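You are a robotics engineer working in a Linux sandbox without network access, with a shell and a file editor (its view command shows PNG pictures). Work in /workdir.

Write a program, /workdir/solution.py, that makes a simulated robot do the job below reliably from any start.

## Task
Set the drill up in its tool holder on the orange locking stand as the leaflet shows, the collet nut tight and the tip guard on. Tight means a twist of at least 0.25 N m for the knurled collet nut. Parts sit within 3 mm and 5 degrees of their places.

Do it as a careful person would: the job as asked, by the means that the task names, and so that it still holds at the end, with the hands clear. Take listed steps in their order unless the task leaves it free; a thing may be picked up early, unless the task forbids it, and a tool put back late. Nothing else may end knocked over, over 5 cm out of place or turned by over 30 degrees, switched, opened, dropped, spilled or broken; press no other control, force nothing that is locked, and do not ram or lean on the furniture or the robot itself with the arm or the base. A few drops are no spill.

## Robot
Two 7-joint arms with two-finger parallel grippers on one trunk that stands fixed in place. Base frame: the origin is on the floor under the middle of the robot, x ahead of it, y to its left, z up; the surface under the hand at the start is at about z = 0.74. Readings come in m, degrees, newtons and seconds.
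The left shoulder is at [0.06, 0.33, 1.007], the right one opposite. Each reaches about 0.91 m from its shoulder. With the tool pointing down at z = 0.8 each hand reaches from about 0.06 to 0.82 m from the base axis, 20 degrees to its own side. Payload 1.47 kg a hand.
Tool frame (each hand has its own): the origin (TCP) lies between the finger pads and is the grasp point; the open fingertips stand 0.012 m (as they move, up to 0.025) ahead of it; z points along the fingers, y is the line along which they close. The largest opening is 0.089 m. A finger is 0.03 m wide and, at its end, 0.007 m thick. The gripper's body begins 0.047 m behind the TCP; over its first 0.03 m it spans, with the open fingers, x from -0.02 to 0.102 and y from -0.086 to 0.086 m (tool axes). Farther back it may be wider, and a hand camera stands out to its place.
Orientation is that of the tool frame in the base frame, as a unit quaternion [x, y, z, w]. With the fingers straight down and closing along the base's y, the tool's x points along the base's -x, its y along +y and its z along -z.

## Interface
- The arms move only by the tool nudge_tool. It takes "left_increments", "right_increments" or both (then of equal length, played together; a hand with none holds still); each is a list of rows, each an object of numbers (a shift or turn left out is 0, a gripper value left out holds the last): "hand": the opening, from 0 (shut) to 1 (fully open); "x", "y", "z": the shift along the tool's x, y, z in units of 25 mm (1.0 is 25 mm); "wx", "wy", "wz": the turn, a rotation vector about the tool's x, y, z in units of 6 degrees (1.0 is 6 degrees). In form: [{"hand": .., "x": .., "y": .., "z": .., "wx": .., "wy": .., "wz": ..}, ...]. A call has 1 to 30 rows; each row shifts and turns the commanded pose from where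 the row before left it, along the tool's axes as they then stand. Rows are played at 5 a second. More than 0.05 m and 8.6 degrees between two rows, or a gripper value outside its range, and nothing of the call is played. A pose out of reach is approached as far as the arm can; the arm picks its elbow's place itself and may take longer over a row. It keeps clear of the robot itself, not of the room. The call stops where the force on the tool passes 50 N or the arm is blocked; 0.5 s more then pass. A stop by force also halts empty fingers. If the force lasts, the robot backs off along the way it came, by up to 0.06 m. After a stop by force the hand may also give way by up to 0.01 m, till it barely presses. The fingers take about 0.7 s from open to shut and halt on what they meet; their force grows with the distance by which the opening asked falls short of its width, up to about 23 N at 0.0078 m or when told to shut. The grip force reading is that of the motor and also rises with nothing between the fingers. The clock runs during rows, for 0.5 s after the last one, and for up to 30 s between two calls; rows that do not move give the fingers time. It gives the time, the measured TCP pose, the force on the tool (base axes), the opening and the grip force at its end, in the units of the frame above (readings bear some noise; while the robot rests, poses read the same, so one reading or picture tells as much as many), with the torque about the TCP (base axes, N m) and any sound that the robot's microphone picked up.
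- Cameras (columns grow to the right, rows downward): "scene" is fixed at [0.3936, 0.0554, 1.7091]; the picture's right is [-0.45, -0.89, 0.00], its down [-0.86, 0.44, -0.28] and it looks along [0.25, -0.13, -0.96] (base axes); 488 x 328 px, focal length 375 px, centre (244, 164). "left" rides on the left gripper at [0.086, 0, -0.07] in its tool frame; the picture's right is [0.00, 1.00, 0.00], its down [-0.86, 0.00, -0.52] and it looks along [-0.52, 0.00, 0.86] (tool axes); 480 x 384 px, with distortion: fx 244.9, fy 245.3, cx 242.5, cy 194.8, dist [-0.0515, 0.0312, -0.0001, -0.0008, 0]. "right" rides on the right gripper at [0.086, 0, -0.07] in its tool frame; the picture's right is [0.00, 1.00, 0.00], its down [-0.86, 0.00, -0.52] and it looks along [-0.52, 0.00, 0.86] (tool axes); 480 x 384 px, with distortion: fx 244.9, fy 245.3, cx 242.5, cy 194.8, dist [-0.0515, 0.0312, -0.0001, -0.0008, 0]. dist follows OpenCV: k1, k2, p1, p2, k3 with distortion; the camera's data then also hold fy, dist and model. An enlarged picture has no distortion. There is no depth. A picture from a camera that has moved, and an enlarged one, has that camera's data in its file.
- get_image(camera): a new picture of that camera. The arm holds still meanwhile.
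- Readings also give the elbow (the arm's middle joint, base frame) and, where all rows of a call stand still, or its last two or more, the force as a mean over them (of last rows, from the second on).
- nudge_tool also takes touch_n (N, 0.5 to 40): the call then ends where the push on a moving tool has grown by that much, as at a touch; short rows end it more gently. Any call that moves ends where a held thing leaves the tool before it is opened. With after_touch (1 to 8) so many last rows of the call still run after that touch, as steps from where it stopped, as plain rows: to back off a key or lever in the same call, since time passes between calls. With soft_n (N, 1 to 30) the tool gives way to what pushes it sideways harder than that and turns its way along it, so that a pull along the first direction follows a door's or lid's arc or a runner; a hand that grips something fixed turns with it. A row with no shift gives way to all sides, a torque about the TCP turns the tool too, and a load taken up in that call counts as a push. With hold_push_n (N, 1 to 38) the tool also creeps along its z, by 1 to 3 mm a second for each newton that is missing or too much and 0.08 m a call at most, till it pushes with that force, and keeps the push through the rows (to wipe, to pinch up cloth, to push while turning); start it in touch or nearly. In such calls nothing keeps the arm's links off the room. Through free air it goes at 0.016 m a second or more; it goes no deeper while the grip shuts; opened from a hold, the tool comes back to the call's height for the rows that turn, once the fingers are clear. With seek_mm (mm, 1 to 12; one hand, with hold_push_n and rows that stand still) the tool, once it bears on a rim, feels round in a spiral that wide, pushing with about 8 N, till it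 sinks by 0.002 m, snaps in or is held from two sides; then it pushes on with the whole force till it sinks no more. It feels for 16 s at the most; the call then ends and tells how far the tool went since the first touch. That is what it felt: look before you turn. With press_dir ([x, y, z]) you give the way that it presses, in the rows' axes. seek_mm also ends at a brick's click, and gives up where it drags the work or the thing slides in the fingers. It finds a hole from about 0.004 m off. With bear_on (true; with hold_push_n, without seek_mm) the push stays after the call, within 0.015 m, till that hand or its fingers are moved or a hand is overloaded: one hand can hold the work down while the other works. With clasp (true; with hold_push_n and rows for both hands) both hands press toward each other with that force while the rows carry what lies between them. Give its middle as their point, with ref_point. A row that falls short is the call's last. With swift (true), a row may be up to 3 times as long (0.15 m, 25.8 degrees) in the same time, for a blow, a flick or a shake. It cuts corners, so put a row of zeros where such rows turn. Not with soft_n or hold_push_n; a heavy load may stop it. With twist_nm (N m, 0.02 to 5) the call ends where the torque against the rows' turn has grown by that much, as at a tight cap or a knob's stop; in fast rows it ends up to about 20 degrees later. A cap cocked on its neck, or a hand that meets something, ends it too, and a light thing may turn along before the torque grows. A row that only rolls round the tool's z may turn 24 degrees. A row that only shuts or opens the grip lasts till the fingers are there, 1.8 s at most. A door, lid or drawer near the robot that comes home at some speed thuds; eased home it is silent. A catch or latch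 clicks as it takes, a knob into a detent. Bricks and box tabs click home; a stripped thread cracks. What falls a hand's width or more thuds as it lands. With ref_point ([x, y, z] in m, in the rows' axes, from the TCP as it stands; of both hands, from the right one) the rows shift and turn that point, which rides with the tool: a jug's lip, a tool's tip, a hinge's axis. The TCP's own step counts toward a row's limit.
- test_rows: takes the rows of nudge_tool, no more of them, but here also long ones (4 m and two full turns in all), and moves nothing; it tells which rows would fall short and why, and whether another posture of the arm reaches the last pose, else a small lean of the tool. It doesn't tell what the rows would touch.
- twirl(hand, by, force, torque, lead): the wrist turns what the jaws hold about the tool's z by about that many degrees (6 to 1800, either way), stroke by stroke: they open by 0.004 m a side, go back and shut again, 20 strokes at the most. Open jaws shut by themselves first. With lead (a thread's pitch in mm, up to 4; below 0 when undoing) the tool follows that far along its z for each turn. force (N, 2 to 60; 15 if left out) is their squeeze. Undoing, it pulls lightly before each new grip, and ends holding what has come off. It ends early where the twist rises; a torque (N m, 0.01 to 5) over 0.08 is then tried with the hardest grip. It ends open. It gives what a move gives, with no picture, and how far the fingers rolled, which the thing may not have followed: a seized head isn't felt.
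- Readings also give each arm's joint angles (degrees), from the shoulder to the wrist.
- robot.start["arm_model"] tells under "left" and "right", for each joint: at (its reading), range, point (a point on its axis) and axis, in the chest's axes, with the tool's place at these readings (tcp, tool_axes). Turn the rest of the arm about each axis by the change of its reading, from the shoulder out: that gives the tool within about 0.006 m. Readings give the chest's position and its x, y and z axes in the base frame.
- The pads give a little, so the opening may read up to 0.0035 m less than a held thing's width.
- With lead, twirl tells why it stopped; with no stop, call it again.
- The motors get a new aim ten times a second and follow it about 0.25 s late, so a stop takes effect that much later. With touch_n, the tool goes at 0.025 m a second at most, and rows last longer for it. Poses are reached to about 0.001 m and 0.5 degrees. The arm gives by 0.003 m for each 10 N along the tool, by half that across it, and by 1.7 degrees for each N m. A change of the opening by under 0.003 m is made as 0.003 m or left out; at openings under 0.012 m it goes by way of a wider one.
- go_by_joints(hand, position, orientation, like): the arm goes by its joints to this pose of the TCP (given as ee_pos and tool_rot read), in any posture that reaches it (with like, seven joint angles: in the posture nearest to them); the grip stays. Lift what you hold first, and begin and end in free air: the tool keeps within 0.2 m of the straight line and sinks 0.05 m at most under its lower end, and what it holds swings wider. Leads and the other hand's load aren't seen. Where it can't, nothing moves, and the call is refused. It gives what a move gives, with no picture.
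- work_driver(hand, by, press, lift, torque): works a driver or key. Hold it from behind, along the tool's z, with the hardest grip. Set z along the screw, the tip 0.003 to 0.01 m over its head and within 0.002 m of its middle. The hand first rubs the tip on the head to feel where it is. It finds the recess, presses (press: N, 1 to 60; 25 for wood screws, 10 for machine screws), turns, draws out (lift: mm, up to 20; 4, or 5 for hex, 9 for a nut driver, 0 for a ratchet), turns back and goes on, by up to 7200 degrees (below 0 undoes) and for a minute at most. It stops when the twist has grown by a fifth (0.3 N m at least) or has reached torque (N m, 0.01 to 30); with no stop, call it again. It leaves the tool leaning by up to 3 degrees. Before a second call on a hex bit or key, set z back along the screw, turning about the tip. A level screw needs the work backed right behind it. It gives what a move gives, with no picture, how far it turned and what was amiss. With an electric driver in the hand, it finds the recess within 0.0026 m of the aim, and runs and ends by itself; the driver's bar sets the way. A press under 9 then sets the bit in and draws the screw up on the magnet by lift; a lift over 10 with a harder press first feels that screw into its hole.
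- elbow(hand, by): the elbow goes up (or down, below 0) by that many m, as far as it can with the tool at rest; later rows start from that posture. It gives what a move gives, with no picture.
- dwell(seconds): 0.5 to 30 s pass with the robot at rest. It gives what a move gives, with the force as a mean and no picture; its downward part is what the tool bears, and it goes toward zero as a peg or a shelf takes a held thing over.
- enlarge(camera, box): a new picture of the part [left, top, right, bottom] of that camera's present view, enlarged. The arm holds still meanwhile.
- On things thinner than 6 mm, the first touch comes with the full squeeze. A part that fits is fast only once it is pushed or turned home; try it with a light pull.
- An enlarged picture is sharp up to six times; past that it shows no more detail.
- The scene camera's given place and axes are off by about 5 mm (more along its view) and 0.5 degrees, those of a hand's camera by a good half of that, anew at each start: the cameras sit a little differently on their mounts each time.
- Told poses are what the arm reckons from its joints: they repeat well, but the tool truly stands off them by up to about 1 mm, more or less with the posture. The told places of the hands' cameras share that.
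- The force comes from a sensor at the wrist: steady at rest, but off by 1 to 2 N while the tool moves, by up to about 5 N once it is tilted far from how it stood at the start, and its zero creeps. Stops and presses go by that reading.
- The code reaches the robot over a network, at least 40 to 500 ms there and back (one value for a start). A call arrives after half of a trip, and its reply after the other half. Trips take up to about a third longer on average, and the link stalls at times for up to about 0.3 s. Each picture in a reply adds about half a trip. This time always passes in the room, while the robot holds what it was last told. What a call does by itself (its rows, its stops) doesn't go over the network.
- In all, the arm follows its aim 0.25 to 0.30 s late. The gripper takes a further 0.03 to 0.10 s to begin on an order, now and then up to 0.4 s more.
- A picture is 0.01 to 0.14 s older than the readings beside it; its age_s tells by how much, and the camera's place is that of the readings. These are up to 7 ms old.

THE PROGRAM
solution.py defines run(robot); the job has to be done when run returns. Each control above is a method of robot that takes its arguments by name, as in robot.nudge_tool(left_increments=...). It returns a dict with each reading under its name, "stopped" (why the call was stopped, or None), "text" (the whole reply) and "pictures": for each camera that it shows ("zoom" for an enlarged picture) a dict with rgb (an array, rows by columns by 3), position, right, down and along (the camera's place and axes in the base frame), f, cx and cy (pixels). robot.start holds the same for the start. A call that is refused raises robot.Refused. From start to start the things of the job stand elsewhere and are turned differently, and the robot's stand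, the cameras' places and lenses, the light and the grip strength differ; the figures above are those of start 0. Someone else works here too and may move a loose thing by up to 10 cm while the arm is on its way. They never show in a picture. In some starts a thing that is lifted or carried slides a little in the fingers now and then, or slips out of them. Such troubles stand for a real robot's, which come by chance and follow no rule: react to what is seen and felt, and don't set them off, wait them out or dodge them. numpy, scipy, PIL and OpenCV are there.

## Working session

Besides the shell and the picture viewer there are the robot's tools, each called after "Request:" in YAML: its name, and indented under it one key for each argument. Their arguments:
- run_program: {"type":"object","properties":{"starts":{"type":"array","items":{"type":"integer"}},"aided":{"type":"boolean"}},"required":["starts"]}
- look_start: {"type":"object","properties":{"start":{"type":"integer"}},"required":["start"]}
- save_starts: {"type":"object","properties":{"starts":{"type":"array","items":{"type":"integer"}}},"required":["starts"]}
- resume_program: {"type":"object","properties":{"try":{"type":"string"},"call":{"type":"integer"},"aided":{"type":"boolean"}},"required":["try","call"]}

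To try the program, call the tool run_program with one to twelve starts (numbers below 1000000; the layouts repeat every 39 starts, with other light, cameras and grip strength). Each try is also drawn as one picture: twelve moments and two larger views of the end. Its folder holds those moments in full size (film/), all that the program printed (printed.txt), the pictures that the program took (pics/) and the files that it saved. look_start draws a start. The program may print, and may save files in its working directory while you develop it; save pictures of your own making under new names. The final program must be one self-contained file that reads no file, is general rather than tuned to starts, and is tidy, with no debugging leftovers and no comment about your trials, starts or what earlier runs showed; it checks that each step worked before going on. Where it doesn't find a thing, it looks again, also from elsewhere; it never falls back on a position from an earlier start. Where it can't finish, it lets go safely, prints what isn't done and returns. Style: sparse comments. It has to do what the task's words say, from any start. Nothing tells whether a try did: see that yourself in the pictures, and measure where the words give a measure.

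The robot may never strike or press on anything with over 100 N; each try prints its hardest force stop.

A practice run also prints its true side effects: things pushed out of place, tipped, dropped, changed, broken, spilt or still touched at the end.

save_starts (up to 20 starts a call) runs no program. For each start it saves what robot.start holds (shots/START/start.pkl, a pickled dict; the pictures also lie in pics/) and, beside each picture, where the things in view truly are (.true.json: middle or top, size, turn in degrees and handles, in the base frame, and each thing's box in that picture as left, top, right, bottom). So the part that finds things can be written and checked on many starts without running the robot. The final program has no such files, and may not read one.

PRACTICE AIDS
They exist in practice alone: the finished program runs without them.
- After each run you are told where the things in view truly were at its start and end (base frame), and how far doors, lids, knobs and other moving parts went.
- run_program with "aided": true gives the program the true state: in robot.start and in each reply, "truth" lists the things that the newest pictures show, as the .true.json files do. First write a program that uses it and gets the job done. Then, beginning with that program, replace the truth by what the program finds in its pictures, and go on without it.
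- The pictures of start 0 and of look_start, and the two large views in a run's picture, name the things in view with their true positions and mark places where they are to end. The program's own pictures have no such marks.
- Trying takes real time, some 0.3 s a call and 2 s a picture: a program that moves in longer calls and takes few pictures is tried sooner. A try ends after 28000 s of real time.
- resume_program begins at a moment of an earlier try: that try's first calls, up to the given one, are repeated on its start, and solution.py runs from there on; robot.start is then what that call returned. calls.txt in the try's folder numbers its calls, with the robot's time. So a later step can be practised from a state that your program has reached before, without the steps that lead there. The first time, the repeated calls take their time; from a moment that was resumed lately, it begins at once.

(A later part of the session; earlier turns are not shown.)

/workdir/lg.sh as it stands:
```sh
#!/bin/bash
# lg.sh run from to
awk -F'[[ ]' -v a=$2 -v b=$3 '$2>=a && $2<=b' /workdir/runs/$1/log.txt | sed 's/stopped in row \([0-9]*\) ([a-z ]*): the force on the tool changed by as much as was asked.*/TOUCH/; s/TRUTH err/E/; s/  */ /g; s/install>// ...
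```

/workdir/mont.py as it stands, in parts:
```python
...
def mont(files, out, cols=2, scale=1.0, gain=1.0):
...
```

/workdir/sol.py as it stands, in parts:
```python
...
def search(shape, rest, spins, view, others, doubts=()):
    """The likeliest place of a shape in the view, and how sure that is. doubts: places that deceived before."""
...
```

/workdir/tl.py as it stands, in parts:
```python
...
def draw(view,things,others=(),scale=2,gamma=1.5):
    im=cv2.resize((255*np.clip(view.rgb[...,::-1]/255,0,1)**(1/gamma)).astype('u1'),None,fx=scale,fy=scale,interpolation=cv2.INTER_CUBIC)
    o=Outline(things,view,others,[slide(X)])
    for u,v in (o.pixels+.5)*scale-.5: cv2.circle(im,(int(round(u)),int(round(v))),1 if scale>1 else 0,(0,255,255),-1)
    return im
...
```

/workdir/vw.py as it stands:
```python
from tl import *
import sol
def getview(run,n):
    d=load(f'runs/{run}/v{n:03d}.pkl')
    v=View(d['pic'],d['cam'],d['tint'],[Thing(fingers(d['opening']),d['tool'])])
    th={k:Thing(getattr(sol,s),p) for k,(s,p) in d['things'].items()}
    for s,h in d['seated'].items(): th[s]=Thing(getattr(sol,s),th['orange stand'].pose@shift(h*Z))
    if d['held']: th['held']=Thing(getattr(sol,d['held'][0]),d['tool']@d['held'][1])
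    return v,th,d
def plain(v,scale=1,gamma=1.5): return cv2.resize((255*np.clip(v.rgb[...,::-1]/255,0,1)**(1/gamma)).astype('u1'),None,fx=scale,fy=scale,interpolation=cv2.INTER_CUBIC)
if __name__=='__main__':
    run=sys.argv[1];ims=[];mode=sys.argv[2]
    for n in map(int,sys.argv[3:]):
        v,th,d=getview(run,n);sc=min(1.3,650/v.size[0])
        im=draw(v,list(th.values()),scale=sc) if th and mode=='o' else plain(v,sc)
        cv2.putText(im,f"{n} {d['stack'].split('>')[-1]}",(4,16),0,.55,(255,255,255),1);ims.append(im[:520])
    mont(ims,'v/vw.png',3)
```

```bash
cd /workdir && echo == 2; ./lg.sh 012_start2 42 48 | grep -E "fit|VIEW"; ./lg.sh 012_start2 66 100 | grep -v "fit refine.*\(STAND\|RACK\|LEAF\|NUT\|GUARD\|RING\|COLLET\|DRILL\)"| head -32; echo == 7;  ./lg.sh 012_start7 54 125 | grep -v "fit refine.*\(STAND\|RACK\|LEAF\|NUT\|GUARD\|RING\|COLLET\|DRILL\)"| head -75; echo == 0;  ./lg.sh 012_start0 44 56 | head -30
```

```text
== 2
[42 t68] VIEW 7 take>look_closely>survey right lens [ 86.4 -1.3 -71. ]
[42 t68] fit refine 7 LEAFLET [897.9 -48.1 832.6] d [-0.4 0.3 0. ] 0.0deg q0.84 
[42 t68] fit refine 7 STAND [581.8 -50.3 783. ] d [0.5 0.4 0. ] 0.4deg q0.57 
[42 t68] fit refine 6 OTHER_STAND [579.6 119.9 779. ] d [-3.5 3.7 0. ] 0.3deg q0.58 
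[42 t68] fit refine 7 RACK [ 640.9 -249.5 754.5] d [-0.1 -0.4 0. ] 0.2deg q0.48 
[42 t68] fit refine 7 DRILL [ 641.4 -225.1 786.5] d [ 0.3 -0.5 0. ] 0.0deg q0.53 E [ 1.4 -0.1 0.5] tilt 0 est 0.0
[42 t68] fit refine 7 NUT [ 418.9 -156.9 753. ] d [-0.3 0.5 0. ] 0.0deg q0.56 E [1.9 0.1 0. ] tilt 0 est 0.0
[42 t68] fit refine 6 RING [361.3 174.7 746. ] d [-0. 0. 0.] 0.0deg q0.67 E [0.3 0.7 0. ] tilt 0 est 0.0
[42 t68] fit refine 7 GUARD [ 550.5 -190.6 764. ] d [-0.3 0.4 0. ] 0.0deg q0.53 E [ 1.5 -0.6 0. ] tilt 0 est 0.0
[42 t68] fit refine 6 COLLET [664.6 179.7 760. ] d [-0.1 0.1 0. ] 0.0deg q0.55 E [-1.4 0.7 0. ] tilt 0 est 0.0
[48 t88] VIEW 8 take>look_closely right lens [ 86.4 -1.3 -71. ]
[48 t88] fit refine 8 OTHER_STAND [582.8 116.2 779. ] d [-0.3 0. 0. ] 0.5deg q0.54 
[48 t88] fit refine 8 COLLET [667.7 173.2 760. ] d [ 3.1 -6.4 0. ] 0.0deg q0.22 E [ 1.7 -5.8 0. ] tilt 0 est 0.0
[48 t88] fit refine 8 HOLDER [692.2 37.5 761.5] d [ 1.6 -1.2 0. ] 0.0deg q0.51 E [ 1.2 -0.5 -0.5] tilt 90 est 90.0
[66 t101] VIEW 10 take>look_closely>survey right lens [ 86.4 -1.3 -71. ]
[66 t101] fit refine 10 HOLDER [693.7 37.7 761.5] d [1.6 0.1 0. ] 0.0deg q0.41 E [ 2.7 -0.3 -0.5] tilt 90 est 90.0
[66 t101] FIND collet [664.6 179.8 760. ] [0. 0. 1.] E [-1.4 0.8 0. ] tilt 0 est 0.0 2.9s
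[66 t101] PLAN tool holder right cost 7.9/1.4 lean 70 tip [ 7.5 -0. 17.3] yaw -65 open 58 11.4s
[67 t116] go_by l [ 350.4 429.6 1069.8] F [-0.5, 0.0, 0.3] w88.8 
[68 t118] go_by r [ 650.3 -98.3 1004.4] F [-0.5, -0.6, 0.2] w88.8 
[69 t119] go_by r [700. -17.8 830.2] F [0.4, -0.4, 0.2] w88.8 
[70 t120] nudge r [699.7 -17.7 831.1] F [0.2, -0.3, 0.1] w58.0 
[72 t122] VIEW 11 take>look_closely right lens [ 86.4 -1.3 -71. ]
[72 t122] fit refine 11 HOLDER [692.4 37.9 761.5] d [0.2 0.3 0. ] 0.1deg q0.49 E [ 1.4 -0.1 -0.5] tilt 90 est 90.0
[72 t122] PLAN tool holder right cost 7.9/1.4 lean 70 tip [ 7.5 -0. 17.3] yaw -65 open 58 0.2s
[73 t123] nudge r [700.8 -17.4 831. ] F [0.2, -0.5, 0.2] w58.0 
[74 t126] nudge r [702.2 -1.7 793.5] F [0.2, -0.3, 0.2] w58.0 {'touch_n': 4} 
[75 t127] nudge r [702.7 5.2 776.1] F [0.2, -0.4, 0.4] w58.0 {'touch_n': 4} 
[76 t129] nudge r [702.4 5.1 776. ] F [-0.1, -0.5, 0.3] w45.6 
[77 t130] nudge r [702.2 5.4 828.5] F [0.3, -0.3, 0.1] w0.0 stopped in row 5 (right hand): the held thing left the tool; the commanded pose is now the measured one {'stop
[77 t130] TEXT clock: 130.4 | left_ee_pos: [0.3504, 0.4299, 1.0697] | left_tool_rot: [1.0, -0.002, 0.0, 0.001] | left_contact_force: [-0.5, 0.8, 0.1] | left_wrist_torque:
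[77 t130] TROUBLE take>lift the tool holder left the fingers
[78 t132] nudge l [ 350.9 429.9 1110. ] F [-0.2, 0.4, 0.2] w88.8 
[79 t134] nudge r [701.5 -10.3 865.5] F [0.3, 0.0, 0.0] w0.0 
[80 t135] go_by l [ 350.9 430.1 1069.9] F [-0.1, 0.1, 0.2] w88.8 
[81 t136] go_by r [562.3 59.6 947.5] F [0.1, 0.2, 0.2] w0.0 
[83 t138] VIEW 12 recover>check>height_of>look_at_stand right lens [ 86.4 -1.3 -71. ]
[83 t138] fit measure_stand 12 STAND [580.8 -49.9 783. ] d [-0.5 0.9 0. ] 0.2deg q0.54 
[83 t138] fit height_of 12 HOLDER [580.8 -49.9 807.8] d [-0. -0. 4.3] 0.0deg q0.10 E [-108.2 -90.9 48.8] tilt 77 est 0.1
[83 t138] fit height_of 12 HOLDER [580.8 -49.9 812.9] d [-0. -0. 1.8] 0.0deg q0.11 E [-108.2 -90.9 53.9] tilt 77 est 0.1
[83 t138] fit height_of 12 HOLDER [580.8 -49.9 812.9] d [ 0. 0. -5.8] 0.0deg q0.11 E [-108.2 -90.9 53.9] tilt 77 est 0.1
[83 t138] fit height_of 12 HOLDER [580.7 -49.9 829.6] d [-0. -0. 3.3] 0.0deg q0.09 E [-108.3 -90.9 70.6] tilt 77 est 0.1
[83 t138] fit height_of 12 HOLDER [580.7 -49.9 833.3] d [ 0. 0. -0.6] 0.0deg q0.09 E [-108.3 -90.9 74.3] tilt 77 est 0.1
[83 t138] fit height_of 12 HOLDER [580.7 -49.9 835.8] d [ 0. 0. -5.7] 0.0deg q0.09 E [-108.3 -90.9 76.8] tilt 77 est 0.1
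[83 t138] fit height_of 12 HOLDER [580.7 -49.9 848.5] d [ 0. 0. -0.6] 0.0deg q0.10 E [-108.3 -90.9 89.5] tilt 77 est 0.1
[83 t138] fit height_of 12 HOLDER [580.7 -49.9 858.1] d [-0. -0. 1.4] 0.0deg q0.10 E [-108.3 -90.9 99.1] tilt 77 est 0.1
== 7
[54 t114] nudge l [576.8 86.1 847.9] F [0.1, 0.6, -4.9] w45.6 {'touch_n': 8} 
[55 t116] nudge l [576.9 86.2 845.3] F [0.9, 0.4, -4.7] w45.6 {'touch_n': 8} TOUCH
[56 t117] nudge l [576.9 86.3 847.7] F [0.0, 0.3, -5.0] w45.6 
[57 t118] nudge l [577.2 85.5 846.2] F [0.0, 0.5, -4.1] w45.6 {'touch_n': 8} TOUCH
[58 t119] nudge l [575.9 86.5 848. ] F [0.4, 0.4, -4.7] w45.6 
[59 t121] nudge l [575.7 86.2 844.6] F [-0.1, 0.8, -3.5] w45.6 {'touch_n': 8} TOUCH
[60 t122] nudge l [578.7 86.5 846.3] F [0.0, 0.7, -5.3] w45.6 
[61 t124] nudge l [578.6 86.3 846.1] F [0.2, 0.2, -2.8] w45.6 {'touch_n': 8} TOUCH
[62 t125] nudge l [575.5 86.5 847.6] F [0.2, 0.5, -5.4] w45.6 
[63 t127] nudge l [574.9 86.7 843.3] F [0.2, 0.4, -4.7] w45.6 {'touch_n': 8} TOUCH
[63 t127] LOWER False
[64 t130] nudge l [577.2 86.7 913.6] F [0.4, 0.6, -4.8] w45.6 
[66 t131] VIEW 10 insert>aim left lens [ 89.4 -3.3 -72.2]
[66 t131] fit measure_load 10 HOLDER [582.3 101.9 887.9] d [-0.2 -0.5 0.3] 1.4deg q0.45 E [1.3 0.9 0.9] tilt 2 est 1.2
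[66 t131] fit measure_stand 10 STAND [582.7 101.5 783. ] d [ 0.8 -0.4 0. ] 0.6deg q0.33 
[67 t133] nudge l [577.8 86.4 909.6] F [0.5, 0.1, -4.5] w45.6 {'touch_n': 5} 
[68 t134] nudge l [578.3 85.5 909.9] F [0.4, 0.5, -5.1] w45.6 {'touch_n': 5} 
[70 t135] VIEW 11 insert>aim left lens [ 89.4 -3.3 -72.2]
[70 t135] fit measure_load 11 HOLDER [583.2 101.6 884.8] d [0.1 0.2 0.2] 0.1deg q0.46 E [1.2 0.6 0.8] tilt 0 est 0.0
[70 t135] fit measure_stand 11 STAND [582.6 102.3 783. ] d [-0. 0.7 0. ] 0.4deg q0.34 
[70 t135] TROUBLE insert>station the tool holder cannot be put down the way it is held
[71 t138] nudge l [ 577.7 85.8 1019.1] F [0.3, 0.3, -4.8] w45.6 
[71 t138] STATION cost 1.0 [ 416.5 -174.2 777.2] fall 0.0 [ 45. 35. 9. 109. 18. 21. 36.]
[72 t140] go_by l [501.1 -16.2 853.4] F [0.1, 0.6, -5.1] w45.1 
[73 t142] go_by l [ 416.1 -174.3 916.5] F [0.1, -0.5, -5.5] w45.1 
[74 t143] go_by l [ 416.1 -174.7 827.2] F [-0.2, 0.2, -5.4] w45.1 
[76 t144] VIEW 12 recover>set_down left lens [ 89.4 -3.3 -72.2]
[76 t144] fit measure_load 12 HOLDER [ 391. -180.2 810.7] d [-0.4 -0.2 -0.6] 5.2deg q0.41 E [5. 0.8 1.7] tilt 86 est 85.1
[77 t146] nudge l [ 418.1 -175.3 797. ] F [0.0, 0.2, -0.2] w45.6 {'touch_n': 5} TOUCH
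[77 t146] TROUBLE recover>set_down the left hand was stopped: TOUCH
[78 t149] nudge l [ 418. -174.5 906.6] F [0.1, 0.2, -0.2] w0.0 
[78 t149] TROUBLE recover>lift the tool holder left the fingers
[79 t151] nudge l [ 420.4 -160.8 943.1] F [0.2, 0.1, -0.4] w0.0 
[80 t152] nudge r [ 349.8 -429.8 1109.9] F [0.8, 0.3, 0.2] w52.0 
[81 t153] go_by r [ 350.4 -430. 1069.6] F [1.2, 0.4, 0.1] w52.0 
[82 t155] go_by l [556.7 212.6 947.5] F [0.2, 0.4, 0.2] w0.0 
[84 t156] VIEW 13 recover>check>height_of>look_at_stand left lens [ 89.4 -3.3 -72.2]
[84 t156] fit measure_stand 13 STAND [581.2 101.4 783. ] d [-1.5 -0.9 0. ] 2.8deg q0.57 
[84 t156] fit height_of 13 HOLDER [581.1 101.3 807.3] d [-0. -0. 3.8] 0.0deg q0.10 E [194.1 289.3 45.3] tilt 90 est 0.1
[84 t156] fit height_of 13 HOLDER [581.1 101.3 811.8] d [-0. -0. 0.7] 0.0deg q0.10 E [194.1 289.3 49.8] tilt 90 est 0.1
[84 t156] fit height_of 13 HOLDER [581.1 101.3 813.9] d [ 0. 0. -4.8] 0.0deg q0.11 E [194.1 289.3 51.9] tilt 90 est 0.1
[84 t156] fit height_of 13 HOLDER [581.1 101.3 830.9] d [-0. -0. 4.6] 0.0deg q0.08 E [194.1 289.3 68.9] tilt 90 est 0.1
[84 t156] fit height_of 13 HOLDER [581.1 101.3 831. ] d [ 0. 0. -2.9] 0.0deg q0.08 E [194.1 289.3 69. ] tilt 90 est 0.1
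[84 t156] fit height_of 13 HOLDER [581.1 101.3 839.6] d [ 0. 0. -1.9] 0.0deg q0.08 E [194.1 289.3 77.6] tilt 90 est 0.1
[84 t156] fit height_of 13 HOLDER [581.1 101.3 850.3] d [-0. -0. 1.2] 0.0deg q0.09 E [194.1 289.3 88.3] tilt 90 est 0.1
[84 t156] fit height_of 13 HOLDER [581.1 101.3 856. ] d [ 0. 0. -0.7] 0.0deg q0.09 E [194.1 289.3 94. ] tilt 90 est 0.1
[84 t156] fit height_of 13 HOLDER [581.1 101.3 860.9] d [ 0. 0. -3.4] 0.0deg q0.08 E [194.1 289.3 98.9] tilt 90 est 0.1
[84 t156] fit height_of 13 HOLDER [581.1 101.2 876.2] d [-0. -0. 4.3] 0.0deg q0.09 E [194.1 289.2 114.2] tilt 90 est 0.1
[84 t156] fit height_of 13 HOLDER [581.1 101.2 876.2] d [ 0. 0. -3.3] 0.0deg q0.09 E [194.1 289.2 114.2] tilt 90 est 0.1
[84 t156] HEIGHT_OF None
[85 t158] go_by l [ 549.3 186.5 1116.5] F [-0.1, -0.1, 0.1] w0.0 
[86 t160] nudge l [ 549. 186.6 1116.5] F [0.1, 0.1, 0.1] w88.8 
[87 t162] go_by r [ 552.3 -188.5 1123.8] F [0.5, 0.9, 0.3] w52.0 
[88 t164] nudge r [ 552.3 -187.3 1123.8] F [0.4, 0.8, 0.2] w88.8 
[95 t166] VIEW 14 recover>survey left lens [ 89.4 -3.3 -72.2]
[102 t168] VIEW 15 recover>survey right lens [ 84. 2.9 -67.1]
[102 t168] FIND tool holder [ 386.2 -187.4 761.5] [ 1. -0.1 0. ] E [-0.8 0.6 -0.5] tilt 90 est 90.0 59.1s
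[102 t168] PLAN tool holder right cost 6.8/0.7 lean 70 tip [ 7.5 -0. 17.3] yaw -7 open 58 19.5s
[103 t190] go_by l [ 349.4 430.1 1070. ] F [0.2, 0.1, 0.4] w88.8 
[104 t192] go_by r [ 440.9 -177.7 831.2] F [2.0, -0.3, 0.5] w88.8 
[105 t193] nudge r [ 440.8 -177.8 831.1] F [1.4, 0.0, 0.5] w58.0 
[107 t194] VIEW 16 take>look_closely right lens [ 84. 2.9 -67.1]
[107 t194] fit refine 16 HOLDER [ 386.8 -187.3 761.5] d [0.6 0.1 0. ] 0.3deg q0.54 E [-0.2 0.7 -0.5] tilt 90 est 90.0
[107 t194] PLAN tool holder right cost 6.8/0.7 lean 70 tip [ 7.5 -0. 17.3] yaw -7 open 58 0.2s
[108 t196] nudge r [ 441.8 -178. 831.2] F [1.5, -0.2, 0.5] w58.0 
[109 t198] nudge r [ 427.4 -184. 794. ] F [1.7, -0.3, 0.3] w58.0 {'touch_n': 4} 
[110 t199] nudge r [ 420.6 -187. 775.5] F [1.6, -0.1, 0.4] w58.0 {'touch_n': 4} 
[111 t201] nudge r [ 420.6 -186.9 775.5] F [1.7, 0.1, 0.4] w45.6 
[112 t204] nudge r [ 420.4 -187.2 885.6] F [1.5, 0.0, -5.3] w45.6 
[112 t204] STATION cost 2.5 [578.7 87.3 843.2] fall 0.0 [ 20. 61. -5. 83. -78. -61. 39.]
[113 t207] go_by r [726.6 -76.3 935.5] F [-0.2, 1.8, -5.7] w45.6 
[114 t207] REFUSED go_by_joints it found no way there; nothing moved
[115 t209] nudge r [726.4 -76.8 964.7] F [0.2, 1.6, -5.4] w45.6 {'touch_n': 5} 
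[116 t210] go_by r [714. 35.9 980.1] F [0.1, 2.4, -6.9] w45.6 
[117 t212] go_by r [578.7 87.5 939. ] F [0.3, 2.1, -8.7] w45.6 
== 0
[44 t83] nudge r [383.8 117.3 791.1] F [0.3, -0.4, -5.2] w45.9 {'touch_n': 5} 
[45 t86] nudge r [383.6 117.5 776.1] F [0.2, -0.1, -5.1] w45.9 {'touch_n': 3} TOUCH
[46 t87] nudge r [383.6 117.4 776.2] F [0.5, -0.2, 0.2] w58.5 
[47 t89] nudge r [360.9 115.7 831.2] F [0.3, 0.0, 0.0] w58.5 
[47 t89] PLAN tool holder right cost 7.6/1.2 lean 60 tip [ 6.9 -0. 16. ] yaw 120 open 58 9.8s
[48 t98] go_by l [ 350.2 429.9 1070.1] F [0.2, 0.3, 0.2] w88.8 
[49 t99] go_by r [371.3 150.7 827. ] F [0.6, -0.8, -0.7] w58.5 
[51 t100] VIEW 7 take>look_closely right lens [ 83.1 -0.9 -69.7]
[51 t100] fit refine 7 STAND [680.1 49. 783. ] d [ 0.3 -0.5 0. ] 0.5deg q0.35 
[51 t100] fit refine 7 NUT [559.3 -81.8 753. ] d [-0.2 -0.3 0. ] 0.0deg q0.48 E [-0.7 -0.8 0. ] tilt 0 est 0.0
[51 t100] fit refine 7 GUARD [557.9 -1.9 764. ] d [-1.6 -0.5 0. ] 0.0deg q0.26 E [-1.1 0.1 0. ] tilt 0 est 0.0
[51 t100] fit refine 7 COLLET [ 563.5 -140.8 760. ] d [-2.1 4.3 0. ] 0.0deg q0.21 E [-2.5 4.2 0. ] tilt 0 est 0.0
[51 t100] fit refine 7 HOLDER [404.2 93.4 761.5] d [0.1 0.5 0. ] 0.1deg q0.54 E [ 0.2 0.4 -0.5] tilt 90 est 89.8
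[52 t102] go_by r [511.8 7.6 983.2] F [0.0, -0.8, 0.0] w58.5 
[53 t104] go_by r [ 553.9 -191.8 1122.2] F [0.3, 0.0, 0.0] w58.5 
[54 t105] nudge r [ 554.2 -191. 1121.9] F [0.5, -0.2, 0.3] w88.8 
[55 t107] go_by l [ 551.3 188.9 1119.1] F [-0.1, 0.6, 0.0] w88.8 
```

```bash
cd /workdir && for n in 4 12 11; do echo == $n; grep -n TROUBLE runs/012_start$n/log.txt | while IFS=: read l r; do sed -n "$((l-9)),$((l))p" runs/012_start$n/log.txt | sed 's/TRUTH err/E/; s/  */ /g; s/install>//' | cut -c1-260; echo; done; done
```

```text
== 4
[150 t254] fit refine 24 RACK [ 640.2 -249.2 754.5] d [1.6 3.6 0. ] 0.3deg q0.57 
[150 t254] fit refine 24 NUT [ 580.7 -177.6 753. ] d [-0.4 0.6 0. ] 0.0deg q0.72 E [ 0.7 -0.6 0. ] tilt 0 est 0.0
[150 t254] PLAN collet nut right cost 2.8/0.8 lean 0 tip [ 0. -0. 3.] yaw 20 open 54.6 0.4s
[151 t255] nudge r [ 580.8 -176.7 826.7] F [0.0, -0.1, -0.4] w54.7 
[152 t257] nudge r [ 580.8 -177.1 787. ] F [-0.1, 0.0, -0.2] w54.7 {'touch_n': 4} 
[153 t259] nudge r [ 580.5 -177.4 766.3] F [0.1, 0.1, -0.4] w54.7 {'touch_n': 4} 
[154 t260] nudge r [ 580.3 -177.4 766.1] F [0.0, -0.1, -0.4] w41.9 
[155 t262] nudge r [ 580.6 -176.8 839.8] F [0.0, 0.0, -0.5] w7.2 stopped in row 7 (right hand): the held thing left the tool; the commanded pose is now the measured one {'stopped in row 7 (right hand)': 'the held thing left the tool; the commanded pose is now 
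[155 t262] TEXT clock: 262.1 | left_ee_pos: [0.3502, 0.4295, 1.0703] | left_tool_rot: [1.0, -0.001, 0.0, 0.0] | left_contact_force: [0.3, 0.1, -0.2] | left_wrist_torque: [-0.01, 0.04, 0.0] | left_grip_width: 0.0381 | left_grip_force: 0.1 | left_joint angles: [
[155 t262] TROUBLE take>lift the collet nut left the fingers

[206 t310] fit refine 31 GUARD [ 494.8 -133.6 764. ] d [ 0.4 -0.8 0. ] 0.0deg q0.65 E [-0.2 -0.6 0. ] tilt 0 est 0.0
[206 t310] fit refine 31 NUT [ 527.6 -159.4 753. ] d [0.3 2.7 0. ] 0.0deg q0.64 E [-0.4 -0.4 0. ] tilt 0 est 0.0
[206 t310] PLAN collet nut right cost 3.3/1.0 lean 0 tip [ 0. -0. 3.] yaw -50 open 54.6 0.2s
[207 t312] nudge r [ 527.7 -159.8 826.9] F [0.1, 0.1, -0.4] w54.7 
[208 t314] nudge r [ 527.1 -159.9 786.9] F [0.2, 0.1, -0.2] w54.7 {'touch_n': 4} 
[209 t316] nudge r [ 527.2 -159.5 767.4] F [0.0, 0.0, -0.4] w54.7 {'touch_n': 4} 
[210 t317] nudge r [ 527.1 -159.5 767.3] F [-0.1, -0.1, -0.3] w42.9 
[211 t318] nudge r [ 527.3 -159.3 811.2] F [0.2, 0.1, -0.4] w0.0 stopped in row 5 (right hand): the held thing left the tool; the commanded pose is now the measured one {'stopped in row 5 (right hand)': 'the held thing left the tool; the commanded pose is now 
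[211 t318] TEXT clock: 318.4 | left_ee_pos: [0.3511, 0.4295, 1.0699] | left_tool_rot: [1.0, 0.0, 0.001, 0.0] | left_contact_force: [0.2, -0.1, -0.1] | left_wrist_torque: [0.0, 0.03, -0.01] | left_grip_width: 0.0888 | left_grip_force: 0.1 | left_joint angles: [
[211 t318] TROUBLE take>lift the collet nut left the fingers

[239 t344] fit refine 35 GUARD [ 495. -133.6 764. ] d [0.2 0. 0. ] 0.0deg q0.66 E [ 0. -0.6 0. ] tilt 0 est 0.0
[239 t344] fit refine 35 NUT [ 527.2 -160.1 753. ] d [0.6 2.8 0. ] 0.0deg q0.64 E [ 0.2 -0.1 0. ] tilt 0 est 0.0
[239 t344] PLAN collet nut right cost 3.0/1.0 lean 0 tip [ 0. -0. 3.] yaw -50 open 54.6 0.1s
[240 t346] nudge r [ 527.4 -160.1 826.1] F [0.0, 0.0, -0.5] w54.7 
[241 t348] nudge r [ 527.2 -160.1 787. ] F [0.0, 0.0, -0.3] w54.7 {'touch_n': 4} 
[242 t350] nudge r [ 527.8 -159.9 766.8] F [0.1, -0.2, -0.2] w54.7 {'touch_n': 4} 
[243 t352] nudge r [ 527.8 -159.9 766.8] F [0.1, -0.2, -0.2] w42.9 
[244 t353] nudge r [ 527.2 -160.2 822.1] F [0.1, -0.3, -0.9] w0.0 stopped in row 6 (right hand): the held thing left the tool; the commanded pose is now the measured one {'stopped in row 6 (right hand)': 'the held thing left the tool; the commanded pose is now
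[244 t353] TEXT clock: 353.1 | left_ee_pos: [0.3504, 0.4301, 1.0701] | left_tool_rot: [1.0, 0.0, 0.002, 0.0] | left_contact_force: [0.2, 0.2, 0.0] | left_wrist_torque: [-0.02, 0.01, -0.02] | left_grip_width: 0.0888 | left_grip_force: 0.1 | left_joint angles: [
[244 t353] TROUBLE take>lift the collet nut left the fingers

== 12
[54 t107] PLAN marking ring left cost 3.3/0.7 lean 0 tip [ 0. -0. 3.] yaw -40 open 57.5 0.1s
[55 t109] nudge l [519.3 52. 826.1] F [0.1, 0.1, 0.2] w58.0 
[56 t111] nudge l [520.1 51.8 786. ] F [0.2, 0.0, 0.3] w58.0 {'touch_n': 4} 
[57 t113] nudge l [520.1 52.1 766.5] F [0.0, 0.1, 0.4] w58.0 {'touch_n': 4} 
[58 t115] nudge l [519.6 52.3 766.2] F [0.3, 0.1, 0.4] w46.1 
[59 t117] nudge l [519.4 53. 875.6] F [0.1, -0.1, 0.2] w46.1 
[59 t117] STATION cost 1.9 [629. 49.8 866.2] fall 2.0 [25. 37. 2. 81. -2. 61. -3.]
[60 t119] go_by l [560.6 45.5 913.9] F [1.4, 0.1, 3.1] w0.0 stopped (left hand): the held thing left the tool; the commanded pose is now the measured one {'heard': 'thud', 'stopped (left hand)': 'the held thing left the tool; the commanded pose is now the meas
[60 t119] TEXT clock: 118.9 | left_ee_pos: [0.5606, 0.0455, 0.9139] | left_tool_rot: [0.947, -0.321, 0.003, 0.003] | left_contact_force: [1.4, 0.1, 3.1] | left_wrist_torque: [-0.03, 0.14, -0.04] | left_grip_width: 0.0 | left_grip_force: 22.9 | left_joint angle
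[60 t119] TROUBLE insert>travel the marking ring left the fingers

== 11
[30 t70] nudge l [514.1 186.4 885.6] F [-0.2, 0.2, -5.3] w45.5 
[30 t70] STATION cost 2.6 [578.2 -37.6 842.9] fall 0.0 [ 18. 59. -8. 89. -78. -66. 36.]
[31 t73] go_by l [670.6 34.5 945.9] F [0.3, 0.2, -5.2] w45.5 
[32 t73] REFUSED go_by_joints it found no way there; nothing moved
[33 t75] nudge l [670.3 34.9 975.7] F [0.2, 0.3, -5.4] w45.5 {'touch_n': 5} 
[34 t75] REFUSED go_by_joints it found no way there; nothing moved
[35 t78] nudge l [ 670.4 34.7 1006.8] F [0.3, 0.1, -5.2] w45.5 {'touch_n': 5} 
[36 t78] REFUSED go_by_joints it found no way there; nothing moved
[37 t80] nudge l [ 670.8 35.1 1036.8] F [0.3, 0.4, -5.3] w45.5 {'touch_n': 5} 
[37 t80] TROUBLE insert>travel the left arm has no free way
```

```bash
cd /workdir && export OMP_NUM_THREADS=1 OPENBLAS_NUM_THREADS=1 && cat > vw2.py <<'E'
from vw import *
ims=[];mode=sys.argv[1];run=sys.argv[2]
for a in sys.argv[3:]:
    s,n=a.split(':');v,th,d=getview(f'{run}_start{s}',int(n));sc=min(1.3,650/v.size[0])
    im=draw(v,list(th.values()),scale=sc) if th and mode=='o' else plain(v,sc)
    cv2.putText(im,f"{a} {d['stack'].split('>')[-1]}",(4,16),0,.55,(255,255,255),1);ims.append(im[:520])
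mont(ims,'v/vw.png',3)
E
python3 vw2.py o 012 7:8 7:11 10:6 1:6 10:9 7:12; grep -h "fit measure_load" runs/012_start*/log.txt -H | sed 's/runs.012_start//; s/.log.txt:/ /; s/TRUTH err/E/; s/  */ /g; s/fit measure_load//' | python3 -c "
import sys,re
for l in sys.stdin:
    d=[float(x) for x in re.search(r' d \[(.*?)\]',l).group(1).split()];a=float(re.search(r'([\d.]+)deg',l).group(1));q=float(re.search(r'q(-?[\d.]+)',l).group(1))
    e=[float(x) for x in re.search(r' E \[(.*?)\]',l).group(1).split()];t,es=map(float,re.search(r'tilt (\d+) est ([\d.]+)',l).groups())
    if max(map(abs,d))>1.5 or a>1.5 or q<.4 or max(map(abs,e))>2.4 or abs(t-es)>1.5: print(l.rstrip())
"
```

```text
1 [42 t87]  6 HOLDER [402.7 -51.8 815.9] d [-1.5 0.6 4.2] 1.1deg q0.17 E [-6.3 8.2 24.9] tilt 48 est 88.9
10 [33 t70]  6 HOLDER [627.3 -99.2 901.8] d [-0. 0.6 -2.1] 0.6deg q0.29 E [-0.7 -5.2 -2.2] tilt 16 est 0.6
10 [39 t76]  7 HOLDER [629.2 -99.7 886.4] d [-0. 1.5 -0. ] 1.8deg q0.26 E [ 0.2 -3.7 -2.6] tilt 16 est 1.7
10 [45 t88]  8 HOLDER [393.8 -94.9 813.5] d [ 0.1 -0.1 2.3] 1.4deg q0.26 E [-2.2 2.1 7.5] tilt 73 est 88.5
3 [57 t116]  10 HOLDER [625.2 40.6 904.3] d [-0.4 -2.1 -1.1] 0.5deg q0.52 E [ 0.2 -0.4 0.3] tilt 0 est 0.4
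4 [38 t72]  6 HOLDER [580.1 -53.7 906.3] d [ 0.1 -0.5 2.1] 0.8deg q0.49 E [ 0.1 -1.7 1.3] tilt 0 est 0.7
4 [131 t230]  20 DRILL [581.1 -49.9 953.5] d [ 0. -0. 2.2] 0.3deg q0.45 E [0.1 0.1 1.5] tilt 0 est 0.6
4 [134 t233]  21 DRILL [580.4 -51.3 929.1] d [-0.2 -0.1 -2.7] 0.6deg q0.51 E [-0.6 -0.3 -0.9] tilt 0 est 0.5
7 [76 t144]  12 HOLDER [ 391. -180.2 810.7] d [-0.4 -0.2 -0.6] 5.2deg q0.41 E [5. 0.8 1.7] tilt 86 est 85.1
7 [144 t248]  20 HOLDER [580.4 101.7 878.3] d [ 0.1 0.5 -7.7] 0.6deg q0.54 E [-0.6 0.7 0.3] tilt 0 est 0.5
```

View /workdir/v/vw.png

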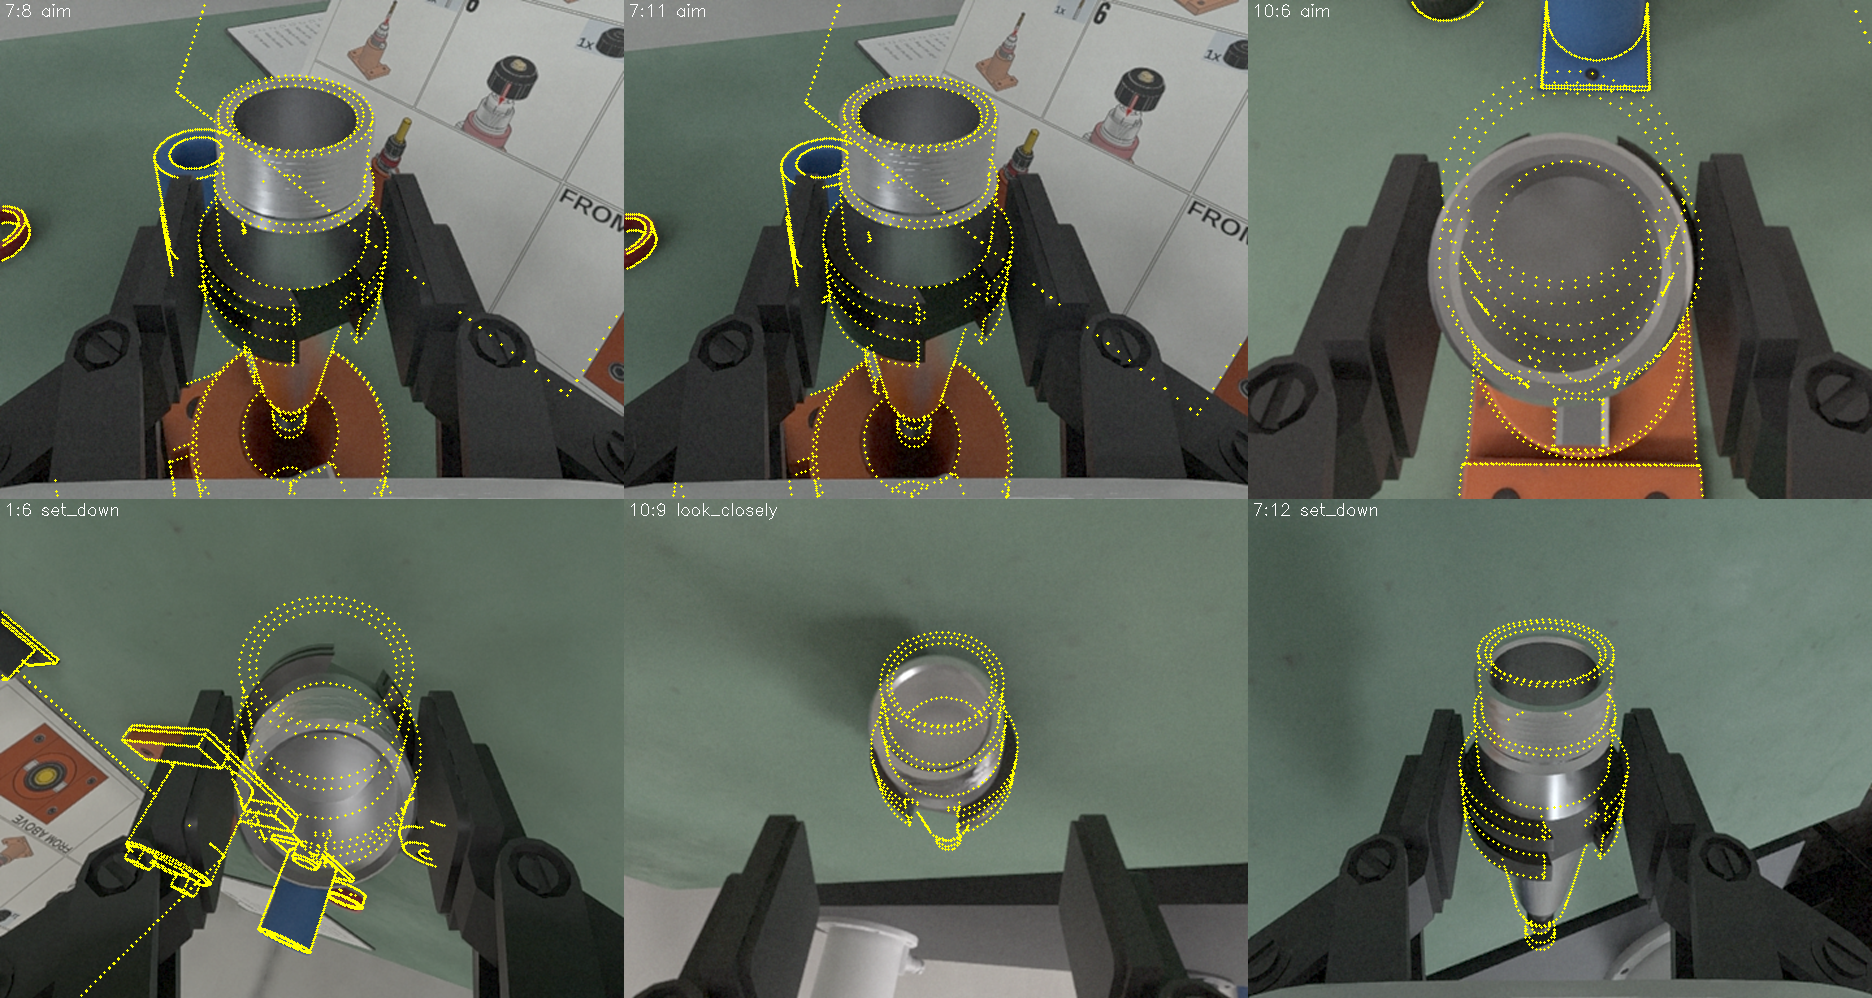

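```bash
cd /workdir && export OMP_NUM_THREADS=1 OPENBLAS_NUM_THREADS=1 && python3 - <<'E'
from vw import *
ims=[]
for s in (0,1,7,10):
    run=f'012_start{s}';_,th,_=getview(run,5)
    for n in (2,4):
        v,_,d=getview(run,n);ims.append(draw(v,list(th.values()),scale=.47))
mont(ims,'v/a.png',4)
for s in (0,1,2,3,4,5,6,7,9,10,11,12):
    _,th,_=getview(f'012_start{s}',5);p=th['orange stand'].pose;l=th['leaflet'].pose
    print(s,'stand',p[:2,3],np.degrees(np.arctan2(p[1,0],p[0,0])).round(1),'leaflet',l[:2,3],np.degrees(np.arctan2(-l[0,1],l[1,1])).round(1))
E
grep -h "fit refine [0-9]* LEAF" runs/012_start7/log.txt | head -3
```

```text
0 stand [680.06  50.03] 0.2 leaflet [867.53 -24.79] 3.6
1 stand [628.63 100.57] 0.1 leaflet [792.77 159.38] -13.0
2 stand [582.08 -50.73] -0.1 leaflet [754.16 -29.36] -7.5
3 stand [629.14  49.47] 0.1 leaflet [789.16 154.01] -5.4
4 stand [579.76 -53.63] -0.1 leaflet [738.79 -37.75] -0.8
5 stand [630.02   1.32] -0.3 leaflet [838.06  77.41] -8.7
6 stand [632.28  48.13] -0.1 leaflet [780.93 286.9 ] 5.2
7 stand [581.59 101.53] -179.7 leaflet [664.52 300.84] 20.4
9 stand [ 631.4  -101.28] -0.1 leaflet [ 759.33 -104.87] -0.8
10 stand [ 631.79 -100.37] 0.3 leaflet [792.64 -22.02] 12.0
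11 stand [580.84 -51.87] 179.9 leaflet [694.3   -0.95] 16.2
12 stand [628.39  50.22] 0.2 leaflet [795.87 105.36] 0.3
[102 t168]     fit refine 14 LEAFLET [800.7 351.5 832.6] d [-0.1 -0.   0. ] 0.0deg q0.50 
```

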